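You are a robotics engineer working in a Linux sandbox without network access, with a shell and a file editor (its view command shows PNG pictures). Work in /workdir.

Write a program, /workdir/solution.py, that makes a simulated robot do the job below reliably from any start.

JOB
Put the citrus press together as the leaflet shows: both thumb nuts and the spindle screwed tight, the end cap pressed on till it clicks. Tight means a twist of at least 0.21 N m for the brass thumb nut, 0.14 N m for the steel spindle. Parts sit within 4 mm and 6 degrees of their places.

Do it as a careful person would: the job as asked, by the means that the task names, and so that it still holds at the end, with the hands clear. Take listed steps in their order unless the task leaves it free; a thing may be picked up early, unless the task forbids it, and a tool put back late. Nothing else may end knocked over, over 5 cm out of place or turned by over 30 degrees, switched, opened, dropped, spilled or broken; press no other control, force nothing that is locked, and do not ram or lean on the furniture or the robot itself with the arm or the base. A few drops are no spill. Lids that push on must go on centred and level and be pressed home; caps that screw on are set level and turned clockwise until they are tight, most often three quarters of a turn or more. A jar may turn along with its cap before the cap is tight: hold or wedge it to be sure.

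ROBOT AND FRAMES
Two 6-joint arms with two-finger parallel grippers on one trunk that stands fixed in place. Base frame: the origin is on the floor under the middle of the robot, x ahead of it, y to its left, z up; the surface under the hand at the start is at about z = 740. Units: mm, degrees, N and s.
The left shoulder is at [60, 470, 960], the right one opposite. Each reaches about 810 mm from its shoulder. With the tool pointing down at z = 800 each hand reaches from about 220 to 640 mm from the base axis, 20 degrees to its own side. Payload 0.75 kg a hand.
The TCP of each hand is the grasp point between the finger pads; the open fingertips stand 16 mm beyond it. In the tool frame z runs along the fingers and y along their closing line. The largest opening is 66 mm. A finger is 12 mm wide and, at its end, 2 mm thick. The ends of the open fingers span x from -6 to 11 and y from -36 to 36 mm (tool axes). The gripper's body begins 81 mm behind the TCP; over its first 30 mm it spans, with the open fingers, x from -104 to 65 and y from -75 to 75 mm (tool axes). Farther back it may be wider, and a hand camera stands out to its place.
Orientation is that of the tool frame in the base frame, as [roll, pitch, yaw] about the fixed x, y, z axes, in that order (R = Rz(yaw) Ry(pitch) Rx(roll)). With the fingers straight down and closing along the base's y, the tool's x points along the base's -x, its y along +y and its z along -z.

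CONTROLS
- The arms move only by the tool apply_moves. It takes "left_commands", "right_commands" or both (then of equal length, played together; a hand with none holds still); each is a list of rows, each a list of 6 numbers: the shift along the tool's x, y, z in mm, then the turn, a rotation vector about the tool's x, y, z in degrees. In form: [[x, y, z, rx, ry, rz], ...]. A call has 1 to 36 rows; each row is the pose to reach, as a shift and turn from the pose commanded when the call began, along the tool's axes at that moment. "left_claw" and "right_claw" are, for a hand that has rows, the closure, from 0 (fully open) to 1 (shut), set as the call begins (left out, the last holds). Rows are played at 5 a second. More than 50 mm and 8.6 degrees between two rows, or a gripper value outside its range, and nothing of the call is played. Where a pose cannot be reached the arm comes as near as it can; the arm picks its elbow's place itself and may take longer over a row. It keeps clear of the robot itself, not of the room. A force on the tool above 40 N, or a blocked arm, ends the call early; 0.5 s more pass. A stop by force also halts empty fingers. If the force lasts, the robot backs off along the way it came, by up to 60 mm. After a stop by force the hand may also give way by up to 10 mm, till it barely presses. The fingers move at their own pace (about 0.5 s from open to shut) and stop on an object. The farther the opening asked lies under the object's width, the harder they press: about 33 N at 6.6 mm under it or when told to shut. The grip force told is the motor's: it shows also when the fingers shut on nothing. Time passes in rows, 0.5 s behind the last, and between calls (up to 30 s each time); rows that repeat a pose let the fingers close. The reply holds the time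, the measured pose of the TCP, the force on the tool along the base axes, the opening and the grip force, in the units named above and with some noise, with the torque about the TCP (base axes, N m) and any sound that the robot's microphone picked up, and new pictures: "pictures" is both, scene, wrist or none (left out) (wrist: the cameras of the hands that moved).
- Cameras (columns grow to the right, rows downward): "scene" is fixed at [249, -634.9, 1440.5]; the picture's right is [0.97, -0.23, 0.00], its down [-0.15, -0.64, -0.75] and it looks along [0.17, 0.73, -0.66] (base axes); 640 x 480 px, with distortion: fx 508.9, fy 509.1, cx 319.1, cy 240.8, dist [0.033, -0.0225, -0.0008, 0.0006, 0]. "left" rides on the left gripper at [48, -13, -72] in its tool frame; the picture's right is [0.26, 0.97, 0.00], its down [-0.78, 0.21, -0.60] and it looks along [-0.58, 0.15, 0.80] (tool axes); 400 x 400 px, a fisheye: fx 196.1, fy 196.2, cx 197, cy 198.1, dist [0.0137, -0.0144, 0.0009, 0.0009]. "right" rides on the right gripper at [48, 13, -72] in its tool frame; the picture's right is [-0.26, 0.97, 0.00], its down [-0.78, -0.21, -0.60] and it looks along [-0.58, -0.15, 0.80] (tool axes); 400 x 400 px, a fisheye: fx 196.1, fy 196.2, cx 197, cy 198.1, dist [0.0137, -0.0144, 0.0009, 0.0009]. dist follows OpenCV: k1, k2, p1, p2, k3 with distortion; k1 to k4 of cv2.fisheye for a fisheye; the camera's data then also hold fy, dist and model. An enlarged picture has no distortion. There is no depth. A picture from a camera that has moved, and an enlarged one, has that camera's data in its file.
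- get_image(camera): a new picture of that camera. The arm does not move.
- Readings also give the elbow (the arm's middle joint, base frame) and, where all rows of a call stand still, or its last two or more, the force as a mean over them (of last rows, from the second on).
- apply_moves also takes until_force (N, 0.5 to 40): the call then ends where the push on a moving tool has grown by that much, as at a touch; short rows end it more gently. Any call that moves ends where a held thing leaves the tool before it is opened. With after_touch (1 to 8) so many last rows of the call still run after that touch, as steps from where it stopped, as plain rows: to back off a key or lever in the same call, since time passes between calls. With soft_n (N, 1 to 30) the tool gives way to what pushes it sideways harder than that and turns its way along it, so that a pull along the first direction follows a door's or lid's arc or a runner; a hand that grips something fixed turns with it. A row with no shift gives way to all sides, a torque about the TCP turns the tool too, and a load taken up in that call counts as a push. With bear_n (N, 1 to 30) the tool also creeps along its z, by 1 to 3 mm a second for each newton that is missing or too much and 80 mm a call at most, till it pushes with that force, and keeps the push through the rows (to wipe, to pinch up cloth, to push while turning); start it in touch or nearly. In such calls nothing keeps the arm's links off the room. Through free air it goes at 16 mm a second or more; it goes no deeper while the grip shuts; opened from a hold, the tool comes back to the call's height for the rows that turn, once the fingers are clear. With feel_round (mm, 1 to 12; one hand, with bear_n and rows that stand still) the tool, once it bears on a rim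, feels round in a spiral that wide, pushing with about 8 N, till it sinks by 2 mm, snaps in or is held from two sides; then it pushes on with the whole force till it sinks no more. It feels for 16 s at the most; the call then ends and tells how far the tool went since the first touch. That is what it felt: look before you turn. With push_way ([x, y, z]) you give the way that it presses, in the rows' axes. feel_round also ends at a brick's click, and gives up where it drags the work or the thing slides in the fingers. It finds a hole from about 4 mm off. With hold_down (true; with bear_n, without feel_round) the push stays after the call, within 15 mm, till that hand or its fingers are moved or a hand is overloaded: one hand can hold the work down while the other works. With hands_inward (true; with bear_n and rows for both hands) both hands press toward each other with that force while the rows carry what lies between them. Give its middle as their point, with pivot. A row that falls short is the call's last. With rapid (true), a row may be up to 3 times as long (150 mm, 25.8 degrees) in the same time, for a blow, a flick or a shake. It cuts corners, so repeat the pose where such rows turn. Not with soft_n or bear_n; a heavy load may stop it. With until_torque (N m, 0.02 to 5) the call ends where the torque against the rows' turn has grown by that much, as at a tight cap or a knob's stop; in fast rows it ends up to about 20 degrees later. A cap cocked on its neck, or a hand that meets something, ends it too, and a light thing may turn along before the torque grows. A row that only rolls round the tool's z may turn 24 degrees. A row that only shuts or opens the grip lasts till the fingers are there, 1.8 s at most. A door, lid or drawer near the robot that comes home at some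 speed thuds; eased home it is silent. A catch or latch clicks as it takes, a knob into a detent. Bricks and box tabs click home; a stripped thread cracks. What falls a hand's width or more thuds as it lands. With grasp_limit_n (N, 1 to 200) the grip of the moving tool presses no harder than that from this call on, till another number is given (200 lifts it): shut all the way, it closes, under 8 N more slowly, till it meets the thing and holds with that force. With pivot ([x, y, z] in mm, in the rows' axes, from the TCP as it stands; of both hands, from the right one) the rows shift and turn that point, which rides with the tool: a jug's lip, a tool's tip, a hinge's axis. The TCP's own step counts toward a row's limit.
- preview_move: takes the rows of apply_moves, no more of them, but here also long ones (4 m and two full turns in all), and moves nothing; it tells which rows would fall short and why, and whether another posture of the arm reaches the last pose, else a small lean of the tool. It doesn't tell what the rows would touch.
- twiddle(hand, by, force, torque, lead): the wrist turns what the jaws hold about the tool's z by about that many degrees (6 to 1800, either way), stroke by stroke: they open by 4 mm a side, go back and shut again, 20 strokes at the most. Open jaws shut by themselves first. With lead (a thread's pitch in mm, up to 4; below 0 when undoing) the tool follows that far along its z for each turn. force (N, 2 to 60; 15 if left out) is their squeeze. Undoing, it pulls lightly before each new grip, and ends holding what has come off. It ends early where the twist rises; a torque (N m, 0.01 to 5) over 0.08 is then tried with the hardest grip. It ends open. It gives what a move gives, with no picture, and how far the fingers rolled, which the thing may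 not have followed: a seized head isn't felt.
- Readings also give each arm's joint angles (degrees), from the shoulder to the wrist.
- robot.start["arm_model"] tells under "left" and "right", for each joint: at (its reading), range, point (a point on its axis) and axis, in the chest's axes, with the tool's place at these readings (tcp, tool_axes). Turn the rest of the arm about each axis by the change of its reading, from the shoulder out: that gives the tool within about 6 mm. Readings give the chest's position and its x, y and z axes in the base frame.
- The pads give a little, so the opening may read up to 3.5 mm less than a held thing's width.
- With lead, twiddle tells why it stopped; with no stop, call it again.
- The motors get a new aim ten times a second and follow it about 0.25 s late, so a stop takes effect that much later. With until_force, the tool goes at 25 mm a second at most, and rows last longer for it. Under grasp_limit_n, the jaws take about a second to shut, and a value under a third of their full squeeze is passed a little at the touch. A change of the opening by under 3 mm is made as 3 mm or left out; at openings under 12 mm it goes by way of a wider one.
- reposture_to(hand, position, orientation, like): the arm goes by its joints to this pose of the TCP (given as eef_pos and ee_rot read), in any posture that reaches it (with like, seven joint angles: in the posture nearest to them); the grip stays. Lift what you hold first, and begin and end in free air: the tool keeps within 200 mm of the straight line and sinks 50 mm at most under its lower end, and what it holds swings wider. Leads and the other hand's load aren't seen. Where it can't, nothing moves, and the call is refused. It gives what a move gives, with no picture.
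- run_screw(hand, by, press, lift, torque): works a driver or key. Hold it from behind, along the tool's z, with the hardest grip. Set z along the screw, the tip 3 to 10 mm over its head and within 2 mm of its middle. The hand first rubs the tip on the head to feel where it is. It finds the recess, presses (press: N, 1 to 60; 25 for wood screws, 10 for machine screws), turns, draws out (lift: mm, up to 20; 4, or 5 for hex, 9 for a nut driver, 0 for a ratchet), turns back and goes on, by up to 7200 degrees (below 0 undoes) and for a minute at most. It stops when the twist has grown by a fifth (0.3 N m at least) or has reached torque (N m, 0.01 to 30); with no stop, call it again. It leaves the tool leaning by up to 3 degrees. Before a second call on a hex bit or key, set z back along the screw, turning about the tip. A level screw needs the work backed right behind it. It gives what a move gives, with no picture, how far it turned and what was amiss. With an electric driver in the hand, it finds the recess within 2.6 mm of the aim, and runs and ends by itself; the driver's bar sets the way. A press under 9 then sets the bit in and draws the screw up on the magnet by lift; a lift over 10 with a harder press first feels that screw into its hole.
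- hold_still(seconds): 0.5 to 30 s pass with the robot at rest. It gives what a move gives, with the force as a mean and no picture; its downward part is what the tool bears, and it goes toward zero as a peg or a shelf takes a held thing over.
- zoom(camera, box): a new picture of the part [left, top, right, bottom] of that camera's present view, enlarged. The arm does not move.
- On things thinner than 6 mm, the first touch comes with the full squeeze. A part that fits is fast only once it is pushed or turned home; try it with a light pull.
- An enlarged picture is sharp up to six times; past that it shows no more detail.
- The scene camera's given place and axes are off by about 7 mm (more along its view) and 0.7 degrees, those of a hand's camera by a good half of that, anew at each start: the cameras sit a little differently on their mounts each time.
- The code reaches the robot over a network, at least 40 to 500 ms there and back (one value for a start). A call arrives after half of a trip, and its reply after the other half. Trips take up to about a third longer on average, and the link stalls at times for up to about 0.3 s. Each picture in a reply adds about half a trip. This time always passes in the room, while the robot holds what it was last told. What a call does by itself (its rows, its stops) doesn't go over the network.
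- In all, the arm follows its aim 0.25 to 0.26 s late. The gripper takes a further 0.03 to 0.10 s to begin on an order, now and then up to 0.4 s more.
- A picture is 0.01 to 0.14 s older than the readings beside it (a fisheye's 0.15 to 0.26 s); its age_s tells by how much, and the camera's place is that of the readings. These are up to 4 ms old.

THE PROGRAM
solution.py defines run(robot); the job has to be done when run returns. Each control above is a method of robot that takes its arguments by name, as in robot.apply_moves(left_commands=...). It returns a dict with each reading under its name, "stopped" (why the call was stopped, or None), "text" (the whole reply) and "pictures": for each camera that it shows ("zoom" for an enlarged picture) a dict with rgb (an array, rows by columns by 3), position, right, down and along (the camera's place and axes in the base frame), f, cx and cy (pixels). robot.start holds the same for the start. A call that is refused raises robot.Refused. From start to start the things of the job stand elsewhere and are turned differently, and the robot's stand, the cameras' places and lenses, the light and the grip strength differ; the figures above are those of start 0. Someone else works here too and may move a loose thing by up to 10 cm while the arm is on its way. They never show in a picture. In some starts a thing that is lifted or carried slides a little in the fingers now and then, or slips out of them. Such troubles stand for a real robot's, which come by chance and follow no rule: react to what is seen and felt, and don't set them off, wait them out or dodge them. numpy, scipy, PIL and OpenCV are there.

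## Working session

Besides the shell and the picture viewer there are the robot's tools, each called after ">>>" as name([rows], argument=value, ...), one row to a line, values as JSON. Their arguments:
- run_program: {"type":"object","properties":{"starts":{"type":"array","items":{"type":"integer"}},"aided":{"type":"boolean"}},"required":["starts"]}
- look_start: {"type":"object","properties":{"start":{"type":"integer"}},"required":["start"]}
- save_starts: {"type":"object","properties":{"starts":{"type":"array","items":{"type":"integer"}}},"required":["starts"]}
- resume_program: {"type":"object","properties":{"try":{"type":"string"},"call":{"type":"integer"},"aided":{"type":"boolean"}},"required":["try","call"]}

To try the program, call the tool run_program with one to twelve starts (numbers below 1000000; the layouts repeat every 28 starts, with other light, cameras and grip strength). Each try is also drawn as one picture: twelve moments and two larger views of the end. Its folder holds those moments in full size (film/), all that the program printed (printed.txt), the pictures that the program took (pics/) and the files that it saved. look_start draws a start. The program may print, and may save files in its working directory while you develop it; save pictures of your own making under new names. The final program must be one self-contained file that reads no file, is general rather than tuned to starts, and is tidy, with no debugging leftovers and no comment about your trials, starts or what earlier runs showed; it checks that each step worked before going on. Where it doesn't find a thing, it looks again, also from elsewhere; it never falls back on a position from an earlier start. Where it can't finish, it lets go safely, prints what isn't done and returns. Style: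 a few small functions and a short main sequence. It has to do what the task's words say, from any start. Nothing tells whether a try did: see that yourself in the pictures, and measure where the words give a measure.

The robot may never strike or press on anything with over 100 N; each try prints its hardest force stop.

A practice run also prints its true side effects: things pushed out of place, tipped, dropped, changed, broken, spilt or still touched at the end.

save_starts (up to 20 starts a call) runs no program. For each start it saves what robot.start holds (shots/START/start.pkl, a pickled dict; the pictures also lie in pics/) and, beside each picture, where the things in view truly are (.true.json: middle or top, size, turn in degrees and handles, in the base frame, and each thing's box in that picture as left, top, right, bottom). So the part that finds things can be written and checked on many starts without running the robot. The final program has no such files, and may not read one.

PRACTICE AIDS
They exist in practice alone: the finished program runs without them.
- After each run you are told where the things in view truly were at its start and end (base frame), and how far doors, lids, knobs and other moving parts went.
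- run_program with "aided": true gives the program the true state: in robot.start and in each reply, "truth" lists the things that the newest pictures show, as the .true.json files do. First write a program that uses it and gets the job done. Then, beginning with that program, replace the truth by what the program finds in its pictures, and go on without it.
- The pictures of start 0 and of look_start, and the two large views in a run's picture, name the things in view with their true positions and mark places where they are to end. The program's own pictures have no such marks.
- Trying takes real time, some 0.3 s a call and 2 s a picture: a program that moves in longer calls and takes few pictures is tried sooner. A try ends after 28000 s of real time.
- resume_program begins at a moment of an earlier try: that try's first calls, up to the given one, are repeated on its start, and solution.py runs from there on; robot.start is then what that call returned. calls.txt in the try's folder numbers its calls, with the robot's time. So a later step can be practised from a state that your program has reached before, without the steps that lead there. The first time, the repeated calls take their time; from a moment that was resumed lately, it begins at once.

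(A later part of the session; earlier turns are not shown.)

```bash
cd /workdir; wc -c src/*
```

```text
  3181 src/a_geometry.py
  5953 src/b_shapes.py
  5429 src/c_parts.py
  4723 src/d_robot.py
  4442 src/e_belief.py
 12537 src/f_pictures.py
  8724 src/g_arm.py
  7834 src/h_search.py
  3194 src/i_world.py
  4473 src/j_ways.py
  6470 src/k_survey.py
  8300 src/l_grasps.py
  5019 src/m_skills.py
  7513 src/n_tow.py
  6275 src/o_fitting.py
  5080 src/p_screwing.py
  3066 src/q_main.py
102213 total
```

```bash
cd /workdir; cat src/a_geometry.py src/b_shapes.py src/c_parts.py
```

```text
"""Put the citrus press together.

Every part has a shape model whose edges are fitted to the pictures. One Kalman filter
holds the parts' poses together with the errors of the joints and cameras, so each look
also calibrates the robot. Grasps and ways are checked against the same models.
Units are mm and degrees; a pose is a 4 x 4 matrix; a twist is a shift and a rotation
vector along a pose's own axes.
"""
import contextlib
import copy
import functools
import itertools
import operator
import re
from collections import namedtuple

import cv2
import numpy as np
from scipy.ndimage import maximum_filter
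from scipy.spatial import ConvexHull
from scipy.spatial.transform import Rotation

TABLE = 740.0
UP = np.array([0.0, 0.0, 1.0])


class Trouble(Exception):
    """A step did not work."""


class Refusal(Trouble):
    """The robot refused a call, and nothing moved."""


class FellShort(Trouble):
    """An arm could not follow its rows."""


# ---------------------------------------------------------------- geometry

norm, first = np.linalg.norm, operator.itemgetter(0)


def unit(v):
    return v / np.maximum(norm(v, axis=-1, keepdims=True), 1e-9)


def pose(shift=(0, 0, 0), turn=(0, 0, 0)):
    T = np.eye(4)
    T[:3, :3] = cv2.Rodrigues(np.radians(np.asarray(turn, float)))[0]
    T[:3, 3] = shift
    return T


def about(axis, angle):
    """A turn about the x, y or z axis."""
    i, j = {"x": (1, 2), "y": (2, 0), "z": (0, 1)}[axis]
    T = np.eye(4)
    T[i, i] = T[j, j] = np.cos(np.radians(angle))
    T[j, i] = np.sin(np.radians(angle))
    T[i, j] = -T[j, i]
    return T


def shift(x=0, y=0, z=0):
    T = np.eye(4)
    T[:3, 3] = x, y, z
    return T


def inv(T):
    out = np.eye(4)
    out[:3, :3] = T[:3, :3].T
    out[:3, 3] = -T[:3, 3] @ T[:3, :3]
    return out


def carry(T, points):
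    return np.asarray(points) @ T[:3, :3].T + T[:3, 3]


def twist(A, B):
    """The twist that takes pose A to pose B."""
    D = inv(A) @ B
    return np.r_[D[:3, 3], np.degrees(Rotation.from_matrix(D[:3, :3]).as_rotvec())]


def moved(T, by):
    return T @ pose(by[:3], by[3:])


def transfer(T):
    """Maps a frame's twist to that of a frame fixed to it at T."""
    R = T[:3, :3].T
    return np.block([[R, np.radians(R @ np.cross(np.eye(3), T[:3, 3]).T)], [np.zeros((3, 3)), R]])


def angle(a, b):
    return np.degrees(np.arccos(np.clip(unit(a) @ unit(b), -1, 1)))


def heading(v):
    return np.degrees(np.arctan2(v[1], v[0]))


def leaning(place, yaw=0, tilt=0, spin=0):
    """A tool pose whose fingers lean from straight down toward the heading yaw."""
    return shift(*place) @ about("z", yaw) @ about("y", 180 - tilt) @ about("z", spin)


def pointing(place, target, spin=0):
    way = np.subtract(target, place)
    return leaning(place, heading(way), angle(way, -UP), spin)


def spread(mm, degrees):
    """Covariance of a twist; each argument is one number or three."""
    return np.diag(np.r_[np.broadcast_to(mm, 3), np.broadcast_to(degrees, 3)] ** 2.0)


def grid(*axes):
    return np.stack(np.meshgrid(*axes, indexing="ij"), -1).reshape(-1, len(axes))


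def ramp(x, zero, one):
    return np.clip((x - zero) / (one - zero), 0, 1)


# ---------------------------------------------------------------- shapes
# Edges are rows of a point and its tangent; a skin is points all over the surface.

RAY_STEPS = np.r_[np.arange(0.8, 8, 0.8), np.arange(8, 60, 2.0), np.arange(60, 260, 4.0)]


def segment(a, b, step):
    way = np.subtract(b, a)
    count = int(norm(way) / step + 0.5)
    share = (np.arange(count)[:, None] + 0.5) / max(count, 1)
    return np.c_[a + share * way, np.tile(unit(way), (count, 1))]


def circle(x, radius, z, step, y=0):
    count = max(12, int(2 * np.pi * radius / step))
    a = (np.arange(count) + 0.5) * 2 * np.pi / count
    c, s = np.cos(a), np.sin(a)
    return np.c_[x + radius * c, y + radius * s, np.full(count, z), -s, c, np.zeros(count)]


class Solid:
    def hides(self, points, eye):
        way = eye - points
        far = norm(way, axis=1, keepdims=True)
        steps = np.minimum(RAY_STEPS, far)[..., None]
        return self.holds(points[:, None] + steps * (way / far)[:, None]).any(1)


class Lathe(Solid):
    """A turned solid: a closed (radius, height) outline about an upright axis at x."""

    def __init__(self, outline, x=0):
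        self.x, self.outline = x, np.array(outline, float)
        self.sides = np.roll(self.outline, -1, 0) - self.outline
        self.normals = unit(self.sides[:, ::-1] * [1, -1])
        self.sharp = (self.normals * np.roll(self.normals, 1, 0)).sum(1) < 0.82
        self.bottom = self.outline[:, 1].min() - 1
        cells = (self.outline - [0, self.bottom]) * 4
        section = np.zeros(cells.max(0)[::-1].astype(int) + 5, np.uint8)
        cv2.fillPoly(section, [np.int32(np.round(cells * 16))], 1, shift=4)
        self.section = cv2.erode(section, np.ones((3, 3))) > 0

    def holds(self, points):
        rows, columns = self.section.shape
        r = np.hypot(points[..., 0] - self.x, points[..., 1]) * 4 + 0.5
        z = (points[..., 2] - self.bottom) * 4 + 0.5
        return self.section[np.clip(z, 0, rows - 1).astype(int), np.minimum(r, columns - 1).astype(int)]

    def skin(self, step):
        spots = [corner + share * side for corner, side in zip(self.outline, self.sides)
                 for share in np.arange(0, 0.99, 1 / np.ceil(norm(side) / step))]
        return np.vstack([circle(self.x, r, z, step)[:, :3] for r, z in spots])

    def edges(self, eye, step):
        eye = eye - [self.x, 0, 0]
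        far, rows = np.hypot(*eye[:2]), []
        for k, ((r, z), (dr, dz), (nr, nz)) in enumerate(zip(self.outline, self.sides, self.normals)):
            if r > 0:
                ring = circle(self.x, r, z, step)
                outward = ring[:, 4] * eye[0] - ring[:, 3] * eye[1] - r
                one, other = (n[0] * outward + n[1] * (eye[2] - z) > 0 for n in self.normals[[k - 1, k]])
                rows.append(ring[one | other if self.sharp[k] else one ^ other])
            grazing = nr * r - nz * (eye[2] - z)
            if abs(grazing) < nr * far:
                for a in np.radians(heading(eye)) + np.array([-1, 1]) * np.arccos(grazing / (nr * far)):
                    c, s = np.cos(a), np.sin(a)
                    start = np.array([self.x + r * c, r * s, z])
                    rows.append(segment(start, start + [dr * c, dr * s, dz], step))
        return np.vstack(rows)


def tube(inner, outer, length):
    return Lathe([(inner, 0), (outer, 0), (outer, length), (inner, length)])


class Slab(Solid):
    """A block lying on z = 0, with holes (x, y, radius, height of the floor)."""

    def __init__(self, length, width, height, holes):
        self.size, self.holes = np.array([length / 2, width / 2, height]), holes

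    def holds(self, points):
        x, y, z = np.moveaxis(points, -1, 0)
        inside = (abs(x) < self.size[0] - 0.2) & (abs(y) < self.size[1] - 0.2)
        inside &= (z > 0.2) & (z < self.size[2] - 0.2)
        for hx, hy, radius, floor in self.holes:
            inside &= (np.hypot(x - hx, y - hy) > radius + 0.2) | (z < floor - 0.2)
        return inside

    def skin(self, step):
        low = self.size * [-1, -1, 0]
        points = grid(*[np.linspace(a, b, int((b - a) / step) + 2) for a, b in zip(low, self.size)])
        points = points[((points == low) | (points == self.size)).any(1)]
        return points[self.holds(np.clip(points, low + 1, self.size - 1))]

    def edges(self, eye, step):
        corners = grid([-1, 1], [-1, 1], [0, 1]) * self.size
        rows = [segment(a, b, step) for a, b in itertools.combinations(corners, 2) if (a != b).sum() == 1]
        rows += [circle(x, r, z, step / 1.5, y) for x, y, r, floor in self.holes for z in (floor, self.size[2])]
        return np.vstack(rows)


class Hull:
    """A convex solid round the given corners."""

    def __init__(self, corners):
        self.corners = np.array(corners, float)
        self.planes = np.unique(ConvexHull(self.corners).equations.round(5), axis=0)
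        self.middle = (self.corners.min(0) + self.corners.max(0)) / 2
        self.radius = norm(self.corners - self.middle, axis=1).max()

    def skin(self):
        return np.vstack([np.linspace(a, b, int(norm(a - b) / 20) + 2)
                          for a, b in itertools.combinations(self.corners, 2)])

    def heights(self, points):
        """How far the points lie over each face."""
        return self.planes[:, :-1] @ np.atleast_2d(points).T + self.planes[:, -1:]

    def beyond(self, points):
        """How far, at least, each point lies outside."""
        return self.heights(points).max(0)

    def hides(self, points, eye):
        near, far = self.heights(points), self.heights(eye)
        crossing = near / np.where(abs(near - far) < 1e-9, 1e-9, near - far)
        enters = np.where(near > 0, np.where(far > 0, 2, crossing), 0).max(0)
        leaves = np.where((far > 0) & (near <= 0), crossing, 1).min(0)
        return (enters < leaves) & (far.max() > 3)


def box(xs, ys, zs):
    return Hull(grid(xs, ys, zs))


# ---------------------------------------------------------------- the parts

COLUMN = 58.0  # from the base's middle to each column
TIP = 235.0  # height of the columns
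RACK_HOLES = [(-30, y, 11.8, 5) for y in (-81, -27, 27, 81)] + [(50, 50, 22.8, 5), (50, -50, 6.3, 5)]


class Kind:
    """Shape and colour of a part. Its origin is the middle of its underside as assembled."""

    def __init__(self, name, colour, solids, count=1, symmetry=0, reversible=False, crispness=1.0, roughness=0.25):
        self.name, self.colour, self.solids, self.count = name, colour, solids, count
        self.symmetry = symmetry  # the turn after which it looks the same; 0 for a round part
        self.reversible = reversible  # whether it is the same upside down
        self.crispness = crispness  # how much of the modelled edges shows in pictures
        self.roughness = roughness  # how far its outline strays from the model
        self.skin = np.vstack([solid.skin(5) for solid in solids])
        self.outlines = [skin[ConvexHull(skin).vertices] for skin in (solid.skin(8) for solid in solids)]
        low, high = self.skin.min(0), self.skin.max(0)
        self.bounds = box(*np.c_[low, high])
        self.height, self.radius = high[2], norm(self.skin[:, :2], axis=1).max()

    def rests(self):
        """The poses in which it may lie on z = 0, its middle over the origin; the upright one first."""
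        if self.symmetry:
            return [np.eye(4)]
        outline = np.vstack([self.solids[0].outline * [sign, 1] for sign in (1, -1)])
        hull, centre, rests = ConvexHull(outline), [0, self.skin[:, 2].mean()], [np.eye(4)]
        for (a, b), (nr, nz, offset) in zip(outline[hull.simplices], hull.equations):
            steady = norm(a - b) > -0.45 * (centre[1] * nz + offset) and 0 < (centre - a) @ (b - a) < (b - a) @ (b - a)
            if steady and nr > -1e-6 and -0.99 < nz < 1.01 - 0.1 * self.reversible:
                T = shift(z=-offset) @ about("y", 90 + heading((nr, nz)))
                rests.append(shift(-carry(T, self.bounds.middle)[0]) @ T)
        return sorted(rests, key=lambda T: -T[2, 2])

    def at_rest(self, T):
        """The pose of rest on the table that is nearly T; None if there is none."""
        middle = carry(T, self.bounds.middle)
        for rest in self.rests:
            off, height = angle(T[:3, 2], UP) - angle(rest[:3, 2], UP), TABLE + carry(rest, self.bounds.middle)[2]
            if abs(off) < 5 and abs(middle[2] - height) < 2:
                return pose((*middle[:2], height), off * unit(np.cross(T[:3, 2], UP))) @ shift(*-middle) @ T
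        return None

    def holds(self, points):
        return np.any([solid.holds(points) for solid in self.solids], 0)

    def hides(self, points, eye):
        hidden = self.bounds.hides(points, eye)
        hidden[hidden] = np.any([solid.hides(points[hidden], eye) for solid in self.solids], 0)
        return hidden

    def edges(self, eye, step):
        rows = np.vstack([solid.edges(eye, step) for solid in self.solids])
        return rows[~np.any([solid.hides(rows[:, :3], eye) for solid in self.solids], 0)]


def bar(width, height, hole, middle_hole=None):
    holes = [(-COLUMN, 0, hole, 0), (COLUMN, 0, hole, 0)]
    return Slab(152, width, height, holes + ([(0, 0, middle_hole, 0)] if middle_hole else []))


def column(x):
    return Lathe([(0, 20), (6, 20), (6, 206.5), (4, 206.5), (4, 234), (3, TIP), (0, TIP)], x)


BASE = Kind("base", "red", [Slab(170, 110, 20, [(0, 0, 29.8, 15)]), column(-COLUMN), column(COLUMN)], symmetry=180)
RACK = Kind("rack", "pine", [Slab(200, 210, 35, RACK_HOLES)], symmetry=360)
DISH = Kind("drip dish", "black", [Lathe([(0, 0), (29, 0), (29, 14), (25.4, 14), (25.4, 3), (0, 3)])])
BEAKER = Kind("beaker", "steel", [Lathe([(0, 0), (22.5, 0), (28, 60), (26.6, 60), (21.2, 2), (0, 2)])])
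SLEEVE = Kind("sleeve", "black", [tube(6.6, 11, 85)], count=2, reversible=True)
BRACKET = Kind("bracket", "red", [bar(58, 8, 6.8, 22.2)], symmetry=180)
CONE = Kind("juice cone", "steel", [
    Lathe([(4, 0), (7, 0), (20, 19.5), (29, 19.5), (29, 29), (19.3, 29), (18.3, 28), (18.3, 21)])])
SIEVE = Kind("pip sieve", "brass", [
    Lathe([(0, 0), (17, 0), (17, 7), (27, 7), (27, 16), (15.6, 16), (15.6, 9), (0, 9)])])
REAMER = Kind("reamer", "white", [Lathe([
    (0, 0), (13.8, 0), (13.8, 7.4), (18.8, 7.4), (18.8, 11), (18, 19), (13.9, 26), (9.9, 31.7), (3.5, 35.3), (0, 35.3)])],
    roughness=0.5)
SPRING = Kind("spring", "steel", [tube(8, 9.8, 55)], count=2, reversible=True, crispness=0.7)
PLATE = Kind("press plate", "steel", [
    bar(30, 8, 6.8), Lathe([(0, 0), (28, 0), (28, 4), (27, 10), (20, 16.5), (11, 21), (0, 22)])], symmetry=180, crispness=0.75)
BRIDGE = Kind("bridge", "red", [bar(30, 14, 4.5, 5.5)], symmetry=180)
NUT = Kind("thumb nut", "brass", [Lathe([(4.2, 0), (7.7, 0), (7.7, 5.5), (14.7, 5.5), (14.7, 15), (4.2, 15)])], count=2, roughness=0.35)
SPINDLE = Kind("spindle", "steel", [
    Lathe([(0, 0), (4.8, 0), (4.8, 27.5), (13, 27.5), (13, 42.5), (12, 43.5), (5, 43.5), (5, 65), (3, 67), (0, 67)])],
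    crispness=0.65)
WHEEL = Kind("handwheel", "black", [tube(5.5, 27.4, 11.5)], reversible=True, roughness=0.55)
CAP = Kind("end cap", "red", [Lathe([(5, 0), (10, 0), (10, 13), (7, 17), (0, 17), (0, 12), (5, 12)])])
LOOSE = [RACK, BRACKET, BRIDGE, PLATE, WHEEL, DISH, SIEVE, BEAKER, CONE, REAMER, SLEEVE, NUT, CAP, SPRING, SPINDLE]
```

```bash
cd /workdir; cat src/d_robot.py src/e_belief.py src/f_pictures.py
```

```text
# ---------------------------------------------------------------- the robot's build
# Joints: waist, shoulder, elbow, forearm roll, wrist, hand roll.

SIDES = {"left": 1, "right": -1}
UPPER_ARM, ELBOW_BEND, FOREARM, HAND = 305.85, 11.23, 300.0, 199.7
JOINT_RANGE = np.array([[-175, -104, 2, -175, -105, -175], [175, 70, 178, 175, 126, 175]])
JOINT_AXES = [2, 1, 1, 2, 1, 2]
OPEN = 66.0
FINGERTIP = 16.0
PAD = shift(2, 0, 11)  # where the fingers hold a small thing
ARM_HULLS = {1: box((-35, 35), (-30, 30), (0, 320)), 2: box((-28, 28), (-38, 38), (-30, 300)),
             4: box((-25, 25), (-30, 30), (-20, 70))}
PLATFORM = box((-250, 180), (-620, 620), (780, 835))


def shoulder(side):
    return np.array([60.0, 470.0 * side, 960.0])


def links(side, q):
    """The frames of the six joints and of the tool."""
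    frames = [shift(*shoulder(side)) @ about("z", q[0])]
    for length, axis, turn in ((0, "y", q[1] + ELBOW_BEND), (UPPER_ARM, "y", q[2] - ELBOW_BEND),
                               (FOREARM, "z", q[3]), (0, "y", q[4]), (0, "z", q[5]), (HAND, "z", 0)):
        frames.append(frames[-1] @ shift(z=length) @ about(axis, turn))
    return frames


def tool_at(side, q):
    return links(side, q)[-1]


def jacobian(side, q):
    """The tool's twist for a degree of each joint."""
    *frames, tool = links(side, q)
    return np.array([transfer(inv(F) @ tool)[:, 3 + axis] for F, axis in zip(frames, JOINT_AXES)]).T


def postures(side, T):
    """Both sets of joint angles, elbow up, that put the tool at T, or as near as the arm is long."""
    wrist = T[:3, 3] - HAND * T[:3, 2] - shoulder(side)
    bend = np.arccos(np.clip((wrist @ wrist - UPPER_ARM ** 2 - FOREARM ** 2) / (2 * UPPER_ARM * FOREARM), -1, 1))
    raised = angle(wrist, UP) - np.degrees(np.arctan2(FOREARM * np.sin(bend), UPPER_ARM + FOREARM * np.cos(bend)))
    R = inv(about("z", heading(wrist)) @ about("y", raised + np.degrees(bend))) @ T
    q = np.array([heading(wrist), raised - ELBOW_BEND, np.degrees(bend) + ELBOW_BEND,
                  heading(R[:2, 2]), angle(R[:3, 2], UP), heading([-R[2, 0], R[2, 1]])])
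    flipped = np.r_[q[:3], q[3] % 360 - 180, -q[4], q[5] % 360 - 180]
    return [q, flipped]


def weight_on_joints(q):
    """Roughly the torque of the arm's own weight on the shoulder and the elbow, in N m."""
    elbow, wrist, tool = (links(1, np.r_[0, q[1:]])[k][0, 3] - 60 for k in (2, 3, 6))
    beyond = 1.1 * wrist + 0.35 * tool
    return 9.81e-3 * np.array([0, beyond + 0.82 * elbow, beyond - 1.45 * elbow, 0, 0, 0])


def ease(q):
    """How far the joints are from their stops, from a stretched elbow and from a straight wrist."""
    return min(*(q - JOINT_RANGE[0]), *(JOINT_RANGE[1] - q), q[2] - ELBOW_BEND - 10, abs(q[4]))


def straight(side, q, T, step=15):
    """Joint angles along the straight way from q to the tool pose T; None if the arm cannot go it."""
    start, path = tool_at(side, q), [q]
    way = twist(start, T)
    count = int(max(norm(way[:3]) / step, norm(way[3:]) / 4)) + 1
    for k in range(count):
        path.append(min(postures(side, moved(start, way * (k + 1) / count)), key=lambda q: norm(q - path[-1])))
    smooth = abs(np.diff(path, axis=0)).max() < 15 + step / 2
    return path[1:] if smooth and min(map(ease, path[1:])) > -6 else None


def sweep(side, route, pace=1.0):
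    """Joint angles, a row apart, along straight legs between sets of joint angles."""
    path = []
    for start, end in itertools.pairwise(route):
        speeds = np.array([jacobian(side, q) @ (end - start) for q in np.linspace(start, end, 5)])
        rows = max(norm(speeds[:, :3], axis=1).max() / 32, norm(speeds[:, 3:], axis=1).max() / 6, abs(end - start).max() / 9)
        path += list(np.linspace(start, end, int(rows / pace) + 2)[1:])
    return path


def finger(sign, gap):
    sections = (((-3, 11), (0, 2), FINGERTIP), ((-24, 32), (3, 22), -48), ((-16, 20), (3, 24), -82))
    return Hull([(x, sign * (gap / 2 + y), z) for xs, ys, z in sections for x in xs for y in ys])


@functools.cache
def gripper(side, gap):
    """The hand as convex pieces in the tool's frame: two fingers, rail, motor, lever and camera."""
    lever = [(x, y, z) for x, z in ((-104, -96), (-111, -128), (-62, -118), (-30, -125), (-30, -150)) for y in (-25, 25)]
    return [finger(1, gap), finger(-1, gap), box((-16, 20), (-75, 75), (-104, -81)),
            box((-32, 30), (-28, 28), (-165, -95)), Hull(lever), box((20, 68), (-side * 27, -side), (-92, -68))]


def arm_pieces(side, q, gap):
    """The whole arm as (pose, hull) pairs, the hand's first."""
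    frames = links(side, q)
    return [(frames[6], hull) for hull in gripper(side, round(gap))] + [(frames[k], ARM_HULLS[k]) for k in ARM_HULLS]


# ---------------------------------------------------------------- what is known

class Node:
    """A pose relative to a parent node, or to the room, whose error the belief tracks."""

    def __init__(self, local=np.eye(4), parent=None):
        self.local, self.parent = local, parent

    @property
    def pose(self):
        return self.parent.pose @ self.local if self.parent else self.local

    def slopes(self):
        """How the pose's twist follows from the errors of the nodes: {node: 6 x 6}."""
        return {**(chain(transfer(self.local), self.parent.slopes()) if self.parent else {}), self: np.eye(6)}

    def correct(self, by):
        self.local = moved(self.local, by)


class Thing(Node):
    def __init__(self, kind):
        super().__init__()
        self.kind = kind

    @property
    def middle(self):
        return carry(self.pose, self.kind.bounds.middle)


class JointErrors:
    def __init__(self):
        self.value = np.zeros(6)

    def correct(self, by):
        self.value = self.value + by


class Stance(Node):
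    """The true tool pose for one reading: the joints are off by a fixed amount and give under weight."""

    def __init__(self, arm, reading):
        super().__init__()
        self.arm, self.reading, self.weight, self.looked = arm, reading, weight_on_joints(reading), False

    @property
    def joints(self):
        return self.reading + self.arm.offsets.value + self.arm.give.value * self.weight

    @property
    def pose(self):
        return tool_at(self.arm.side, self.joints) @ self.local

    def slopes(self):
        J = jacobian(self.arm.side, self.joints)
        return {self.arm.offsets: J, self.arm.give: J * self.weight, self: np.eye(6)}


def about_point(noise, T):
    """The noise of a node's twist, given as that of a frame at T on the node."""
    return transfer(inv(T)) @ noise @ transfer(inv(T)).T


def chain(matrix, slopes):
    return {node: matrix @ slope for node, slope in slopes.items()}


def relative(frame, node):
    """The pose of node as seen from frame, and its slopes."""
    T = inv(frame.pose) @ node.pose
    slopes = chain(-transfer(T), frame.slopes())
    for other, slope in node.slopes().items():
        slopes[other] = slopes.get(other, 0) + slope
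    return T, slopes


class Belief:
    """An extended Kalman filter over nodes with six unknowns each."""

    def __init__(self):
        self.nodes, self.cov = [], np.zeros((0, 0))

    def rows(self, slopes):
        return np.hstack([slopes.get(node, np.zeros((6, 6))) for node in self.nodes] + [np.zeros((6, 0))])

    def doubt(self, slopes):
        J = self.rows(slopes)
        return J @ self.cov @ J.T

    def define(self, node, noise, slopes=None):
        """Gives node a new error: a blend of present errors, plus noise."""
        J = self.rows(slopes or {})
        cross = J @ self.cov
        self.cov = np.block([[self.cov, cross.T], [cross, cross @ J.T + noise]])
        self.nodes.append(node)
        if self.nodes.count(node) > 1:
            self.forget(node)
        return node

    def forget(self, node):
        k = self.nodes.index(node)
        block = slice(6 * k, 6 * k + 6)
        self.cov = np.delete(np.delete(self.cov, block, 0), block, 1)
        del self.nodes[k]

    def loosen(self, node, noise):
        self.define(node, noise, {node: np.eye(6)})

    def attach(self, node, parent, noise):
        """Leaves node where it is, but lets it ride on parent from now on."""
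        node.local, slopes = relative(parent, node)
        node.parent = parent
        self.define(node, noise, slopes)

    def measure(self, frame, node, seen, weight, pull=0):
        """Takes in that node is at the pose seen from frame. weight is that pose's inverse
        covariance, pull the slope that the evidence still has there."""
        total = np.zeros(len(self.cov))
        for _ in range(4):
            T, slopes = relative(frame, node)
            J = self.rows(slopes)
            gain = self.cov @ J.T @ np.linalg.inv(np.eye(6) + weight @ J @ self.cov @ J.T)
            change = gain @ (weight @ (twist(T, seen) + J @ total) + pull) - total
            total += change
            for each, by in zip(self.nodes, change.reshape(-1, 6)):
                each.correct(by)
            if abs(change).max() < 0.3:
                break
        self.cov = self.cov - gain @ weight @ J @ self.cov
        self.cov = (self.cov + self.cov.T) / 2


# ---------------------------------------------------------------- pictures

def camera_pose(picture):
    axes = np.array([picture["right"], picture["down"], picture["along"]]).T
    return pose(picture["position"], np.degrees(Rotation.from_matrix(axes).as_rotvec()))


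def whole_view_pixels(picture, points):
    """Where points in a camera's frame lie in its whole fisheye picture."""
    across = np.hypot(points[:, 0], points[:, 1]) + 1e-9
    off = np.minimum(np.arctan2(across, points[:, 2]), 1.3)
    return points[:, :2] * (picture["f"] * off / across)[:, None] + [picture["cx"], picture["cy"]]


def tints(rgb):
    """Per pixel: red and blue against green, and brightness, as logarithms."""
    r, g, b = np.moveaxis(np.float32(rgb) + 8, -1, 0)
    return np.log(np.stack([r / g, b / g, (r + g + b) / 3], -1))


def wood_tint(images):
    pixels = np.vstack([tints(image[::3, ::3]).reshape(-1, 3) for image in images])
    red, blue, _ = pixels.T
    wood = pixels[(red - blue > 0.3) & (abs(red + 0.7 * blue) < 0.2)]
    return np.median(wood[wood[:, 2] > np.percentile(wood[:, 2], 30)], 0)


def likeness(colour, tint):
    """From 0 to 1: how well tints, taken relative to the table's, go with a part's colour."""
    red, blue, bright = np.moveaxis(tint, -1, 0)
    redness = red + 0.7 * blue
    grey = ramp(blue - red, 0.18, 0.4) * ramp(abs(redness), 0.25, 0.15)
    return {"red": ramp(redness, 0.12, 0.28),
            "brass": ramp(-redness, 0.09, 0.2),
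            "pine": ramp(0.2 * bright - redness, -0.03, 0.12) * ramp(blue - red, 0.45, 0.3),
            "black": np.maximum(grey * ramp(bright, 0, -0.4), ramp(bright, -0.8, -1.1) * ramp(redness, 0.25, 0.15)),
            "white": ramp(blue - red, 0.15, 0.35) * ramp(bright, -0.3, 0),
            "steel": grey}[colour]


class Camera:
    """A hand's camera at one moment."""

    def __init__(self, arm):
        self.arm, self.stance = arm, arm.stances[-1]

    @property
    def pose(self):
        return self.stance.pose @ self.arm.mount.local

    def slopes(self):
        return {**chain(transfer(self.arm.mount.local), self.stance.slopes()), self.arm.mount: np.eye(6)}


class View:
    """An enlarged picture, the camera that took it, and how the arms stood at that time."""

    def __init__(self, picture, arm):
        self.camera, self.arms = Camera(arm), [(each.stances[-1], each.gap) for each in (arm, arm.other)]
        self.camera.stance.looked = True
        self.focal, self.centre = picture["f"], np.array([picture["cx"], picture["cy"]])
        self.size = np.array(np.shape(picture["rgb"])[1::-1])
        self.image = cv2.GaussianBlur(np.uint8(picture["rgb"]), (0, 0), 0.8)
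        self.level, self.colours = np.float16(cv2.GaussianBlur(self.image.mean(2), (0, 0), 2.5) + 30), {}

    def robot_pieces(self):
        pieces = [piece for stance, gap in self.arms for piece in arm_pieces(stance.arm.side, stance.joints, gap)]
        return pieces + [(np.eye(4), PLATFORM)]

    def project(self, points):
        return points[..., :2] / np.maximum(points[..., 2:], 1) * self.focal + self.centre

    def shows(self, pixels):
        return ((pixels > 3) & (pixels < self.size - 4)).all(-1)

    def off_middle(self, point):
        return norm(self.project(carry(inv(self.camera.pose), point)) / self.size - 0.5)

    def trace(self, T, edges):
        """Pixels and normals of the edges of a part at T in the camera's frame."""
        pixels = self.project(carry(T, edges[:, :3]))
        along = unit(self.project(carry(T, edges[:, :3] + 0.2 * edges[:, 3:])) - pixels)
        return pixels, along[:, ::-1] * [1, -1]

    def ridges(self):
        """For eight directions, how much more of an edge lies at each pixel than round about."""
        gx, gy = (cv2.Sobel(self.image, cv2.CV_32F, *d) / (4 * self.level[..., None]) for d in ((1, 0), (0, 1)))
        xx, xy, yy = (gx * gx).sum(2), (gx * gy).sum(2), (gy * gy).sum(2)
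        total, maps = xx + yy + 1e-6, []
        for a in np.arange(8, dtype=np.float32) * np.float32(np.pi / 8):
            share = (np.cos(a) ** 2 * xx + np.sin(2 * a) * xy + np.sin(a) ** 2 * yy) / total
            ridge = cv2.blur(cv2.dilate(total / (total + 0.02) * np.square(share * share), None), (3, 3))
            maps.append(np.int8(127 * (ridge - cv2.blur(ridge, (31, 31)))))
        return np.array(maps)

    def edginess(self, pixels, normals):
        direction = np.round(np.arctan2(normals[:, 1], normals[:, 0]) * 8 / np.pi).astype(int) % 8
        x, y = np.moveaxis(np.clip(pixels + 0.5, 0, self.size - 1).astype(int), -1, 0)
        return self.ridges[direction, y, x] / 127

    def snap(self, pixels, normals, reach):
        """How far along each normal the nearest strong edge lies, and how strong it is."""
        offsets = np.arange(-reach - 1, reach + 1.01, 0.5)
        lines = pixels[:, None] + offsets[:, None] * normals[:, None]
        aside = normals[:, None, ::-1] * [1.5, -1.5]
        image = np.float32(self.image)
        profile = sum(cv2.remap(image, np.float32(lines + k * aside), None, cv2.INTER_LINEAR,
                                borderMode=cv2.BORDER_REPLICATE) for k in (-1, 0, 1)) / 3
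        x, y = pixels.astype(int).T
        rise = norm(profile[:, 4:] - profile[:, :-4], axis=2) / self.level[y, x, None]
        before, here, after, offsets = rise[:, :-2], rise[:, 1:-1], rise[:, 2:], offsets[3:-3]
        merit = ((here >= before) & (here > after)) * np.minimum(here, 0.6) * np.exp(-(offsets / reach) ** 2)
        best = np.arange(len(pixels)), merit.argmax(1)
        a, b, c, found = before[best], here[best], after[best], merit[best] > 0
        return offsets[best[1]] + found * 0.25 * (a - c) / np.minimum(a - 2 * b + c, -1e-6), found * ramp(b, 0.03, 0.16)

    def visible(self, points, others):
        """Which of these points of the room are neither behind the robot nor behind the other things."""
        eye, free = self.camera.pose[:3, 3], np.ones(len(points), bool)
        for T, shape in self.robot_pieces() + [(thing.pose, thing.kind) for thing in others]:
            back = inv(T)
            free[free] = ~shape.hides(carry(back, points[free]), carry(back, eye))
        return free

    def outlook(self):
        """A picture of how steeply the camera looks down on the table, past the robot."""
        C, (columns, rows) = self.camera.pose, (np.arange(4, n, 8) for n in self.size)
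        rays = unit(grid(columns - self.centre[0], rows - self.centre[1], [self.focal])) @ C[:3, :3].T
        steep = np.maximum(-rays[:, 2], 0.01)
        clear = self.visible(C[:3, 3] + rays * ((C[2, 3] - TABLE) / steep)[:, None], [])
        return cv2.erode(np.float32(clear * steep ** 2).reshape(len(columns), -1).T, None)

    def colour(self, name):
        """A picture of how much each place has that colour."""
        if name not in self.colours:
            self.colours[name] = np.uint8(255 * likeness(name, tints(self.image[::2, ::2]) - self.camera.arm.wood))
        return self.colours[name] / np.float32(255)

    def uncovered(self, things):
        """A half-size picture of the outlook, without where these things show."""
        picture = cv2.resize(self.outlook, self.size // 2)
        for thing in things:
            for points in thing.kind.outlines:
                points = carry(inv(self.camera.pose) @ thing.pose, points)
                if points[:, 2].min() > 10:
                    outline = cv2.convexHull(np.int32(self.project(points) / 2))
                    cv2.polylines(cv2.fillConvexPoly(picture, outline, 0), [outline], True, 0, 3)
        return picture

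    def edges_of(self, kind, T, others, gap=4):
        """The edges that a part at T in the camera's frame shows, about gap pixels apart."""
        edges = kind.edges(inv(T)[:3, 3], max(0.4, gap * max(T[2, 3], 40) / self.focal))
        pixels = self.project(carry(T, edges[:, :3]))
        apart = np.sort(np.unique(np.round(pixels * 2 / gap) @ (1, 1e4), return_index=True)[1])
        edges = edges[apart[self.shows(pixels[apart])]]
        return edges[self.visible(carry(self.camera.pose @ T, edges[:, :3]), others)]

    def pixel_slopes(self, T, points):
        """For each point of a part at T: its pixel's motion for the part's twist, 2 x 6."""
        steps = [self.project(carry(moved(T, step), points)) for step in np.eye(6) * 0.01]
        return (np.stack(steps, -1) - self.project(carry(T, points))[..., None]) * 100


Sighting = namedtuple("Sighting", "pose weight pull found count surprise")


def slide(view, edges, T, doubt):
    """The twist that moves the edges, within the doubt, to where the picture has most like them.
    It tries shifts in the picture, and the one other motion that changes their shape most."""
    edges, root = edges[::1 + len(edges) // 130], np.linalg.cholesky(doubt)
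    J = view.pixel_slopes(T, edges[:, :3])
    warps = np.einsum("ni,nij->nj", view.trace(T, edges)[1], J - J.mean(0)) @ root
    _, sizes, ways = np.linalg.svd(warps / np.sqrt(len(edges)), full_matrices=False)
    way, count, J = root @ ways[0], min(int(sizes[0]), 10), J.mean(0)
    doubt = doubt - np.outer(way, way) * (1 - 1 / (1 + count) ** 2)
    scatter = J @ doubt @ J.T + np.eye(2)
    reach = min(int(3 * np.sqrt(scatter.diagonal().max())), 45)
    offsets = grid(*[np.arange(-reach, reach + 1, 1 + reach // 15)] * 2)
    unlikely = ((offsets @ np.linalg.inv(scatter)) * offsets).sum(1)
    offsets, unlikely, tried = offsets[unlikely < 10], unlikely[unlikely < 10], []
    for amount in np.arange(-count, count + 1) * 2.5 / (count + 0.5):
        pixels, normals = view.trace(moved(T, amount * way), edges)
        merit = view.edginess(pixels + offsets[:, None], normals).mean(1) - 0.005 * (unlikely + amount ** 2)
        tried.append((merit.max(), amount * way + doubt @ J.T @ np.linalg.solve(scatter, offsets[merit.argmax()])))
    return max(tried, key=first)[1]


def fit_from(start, view, kind, expected, doubt, others):
    edges = view.edges_of(kind, moved(expected, start), others)
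    if len(edges) < 15:
        return None
    by, prior = start + slide(view, edges, moved(expected, start), doubt), np.linalg.inv(doubt)
    grain = max(1, kind.roughness * view.focal / norm(expected[:3, 3]))
    for step, reach in enumerate(np.array([4, 3, 2, 1, 1]) + grain):
        T = moved(expected, by)
        edges = view.edges_of(kind, T, others) if step in (0, 3) else edges
        edges = edges[view.shows(view.project(carry(T, edges[:, :3])))]
        if len(edges) < 15:
            return None
        pixels, normals = view.trace(T, edges)
        misses, strength = view.snap(pixels, normals, reach)
        J, change = np.einsum("ni,nij->nj", normals, view.pixel_slopes(T, edges[:, :3])), np.zeros(6)
        for width in np.array([0.6, 0.4, 0.3, 0.3]) * (reach + grain - 1):
            weights = strength / (1 + ((misses - J @ change) / width) ** 2) ** 2
            weight = J.T @ (J * weights[:, None])
            change = np.linalg.solve(weight + prior, J.T @ (weights * misses) - prior @ by)
        by = by + change
    sight = inv(T)[:3, 3] - kind.bounds.middle
    blur = 0.08 + 0.3 * norm(sight) / view.focal
    slack = spread(blur, 0.08 + 20 * blur / kind.bounds.radius)
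    slack[:3, :3] += (0.003 + blur / kind.radius) ** 2 * np.outer(sight, sight)
    slack = about_point(slack, shift(*kind.bounds.middle))
    found = (strength * (abs(misses - J @ change) < grain)).mean()
    soften = np.linalg.inv(np.eye(6) + weight @ slack)
    return Sighting(moved(expected, by), soften @ weight, soften @ prior @ by, found, len(edges), np.sqrt(by @ prior @ by))


def fit(view, kind, expected, doubt, others, tries=0):
    """Fits a part's edges to the picture, with so many more tries if the fit is poor. Gives its pose in
    the camera's frame, with the share of its edges that were found; or None where too little of it shows."""
    best, chance = fit_from(np.zeros(6), view, kind, expected, doubt, others), np.random.default_rng(0)
    for k in range(tries):
        if best is None or best.found > 0.75:
            break
        start = np.linalg.cholesky(doubt) @ chance.normal(size=6)
        again = fit_from(0.7 * start if k % 2 else twist(expected, best.pose) + 0.1 * k ** 0.5 * start,
                         view, kind, expected, doubt, others)
        if again and again.count > 0.7 * best.count and again.found - 0.02 * again.surprise > best.found - 0.02 * best.surprise:
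            best = again
    return best
```

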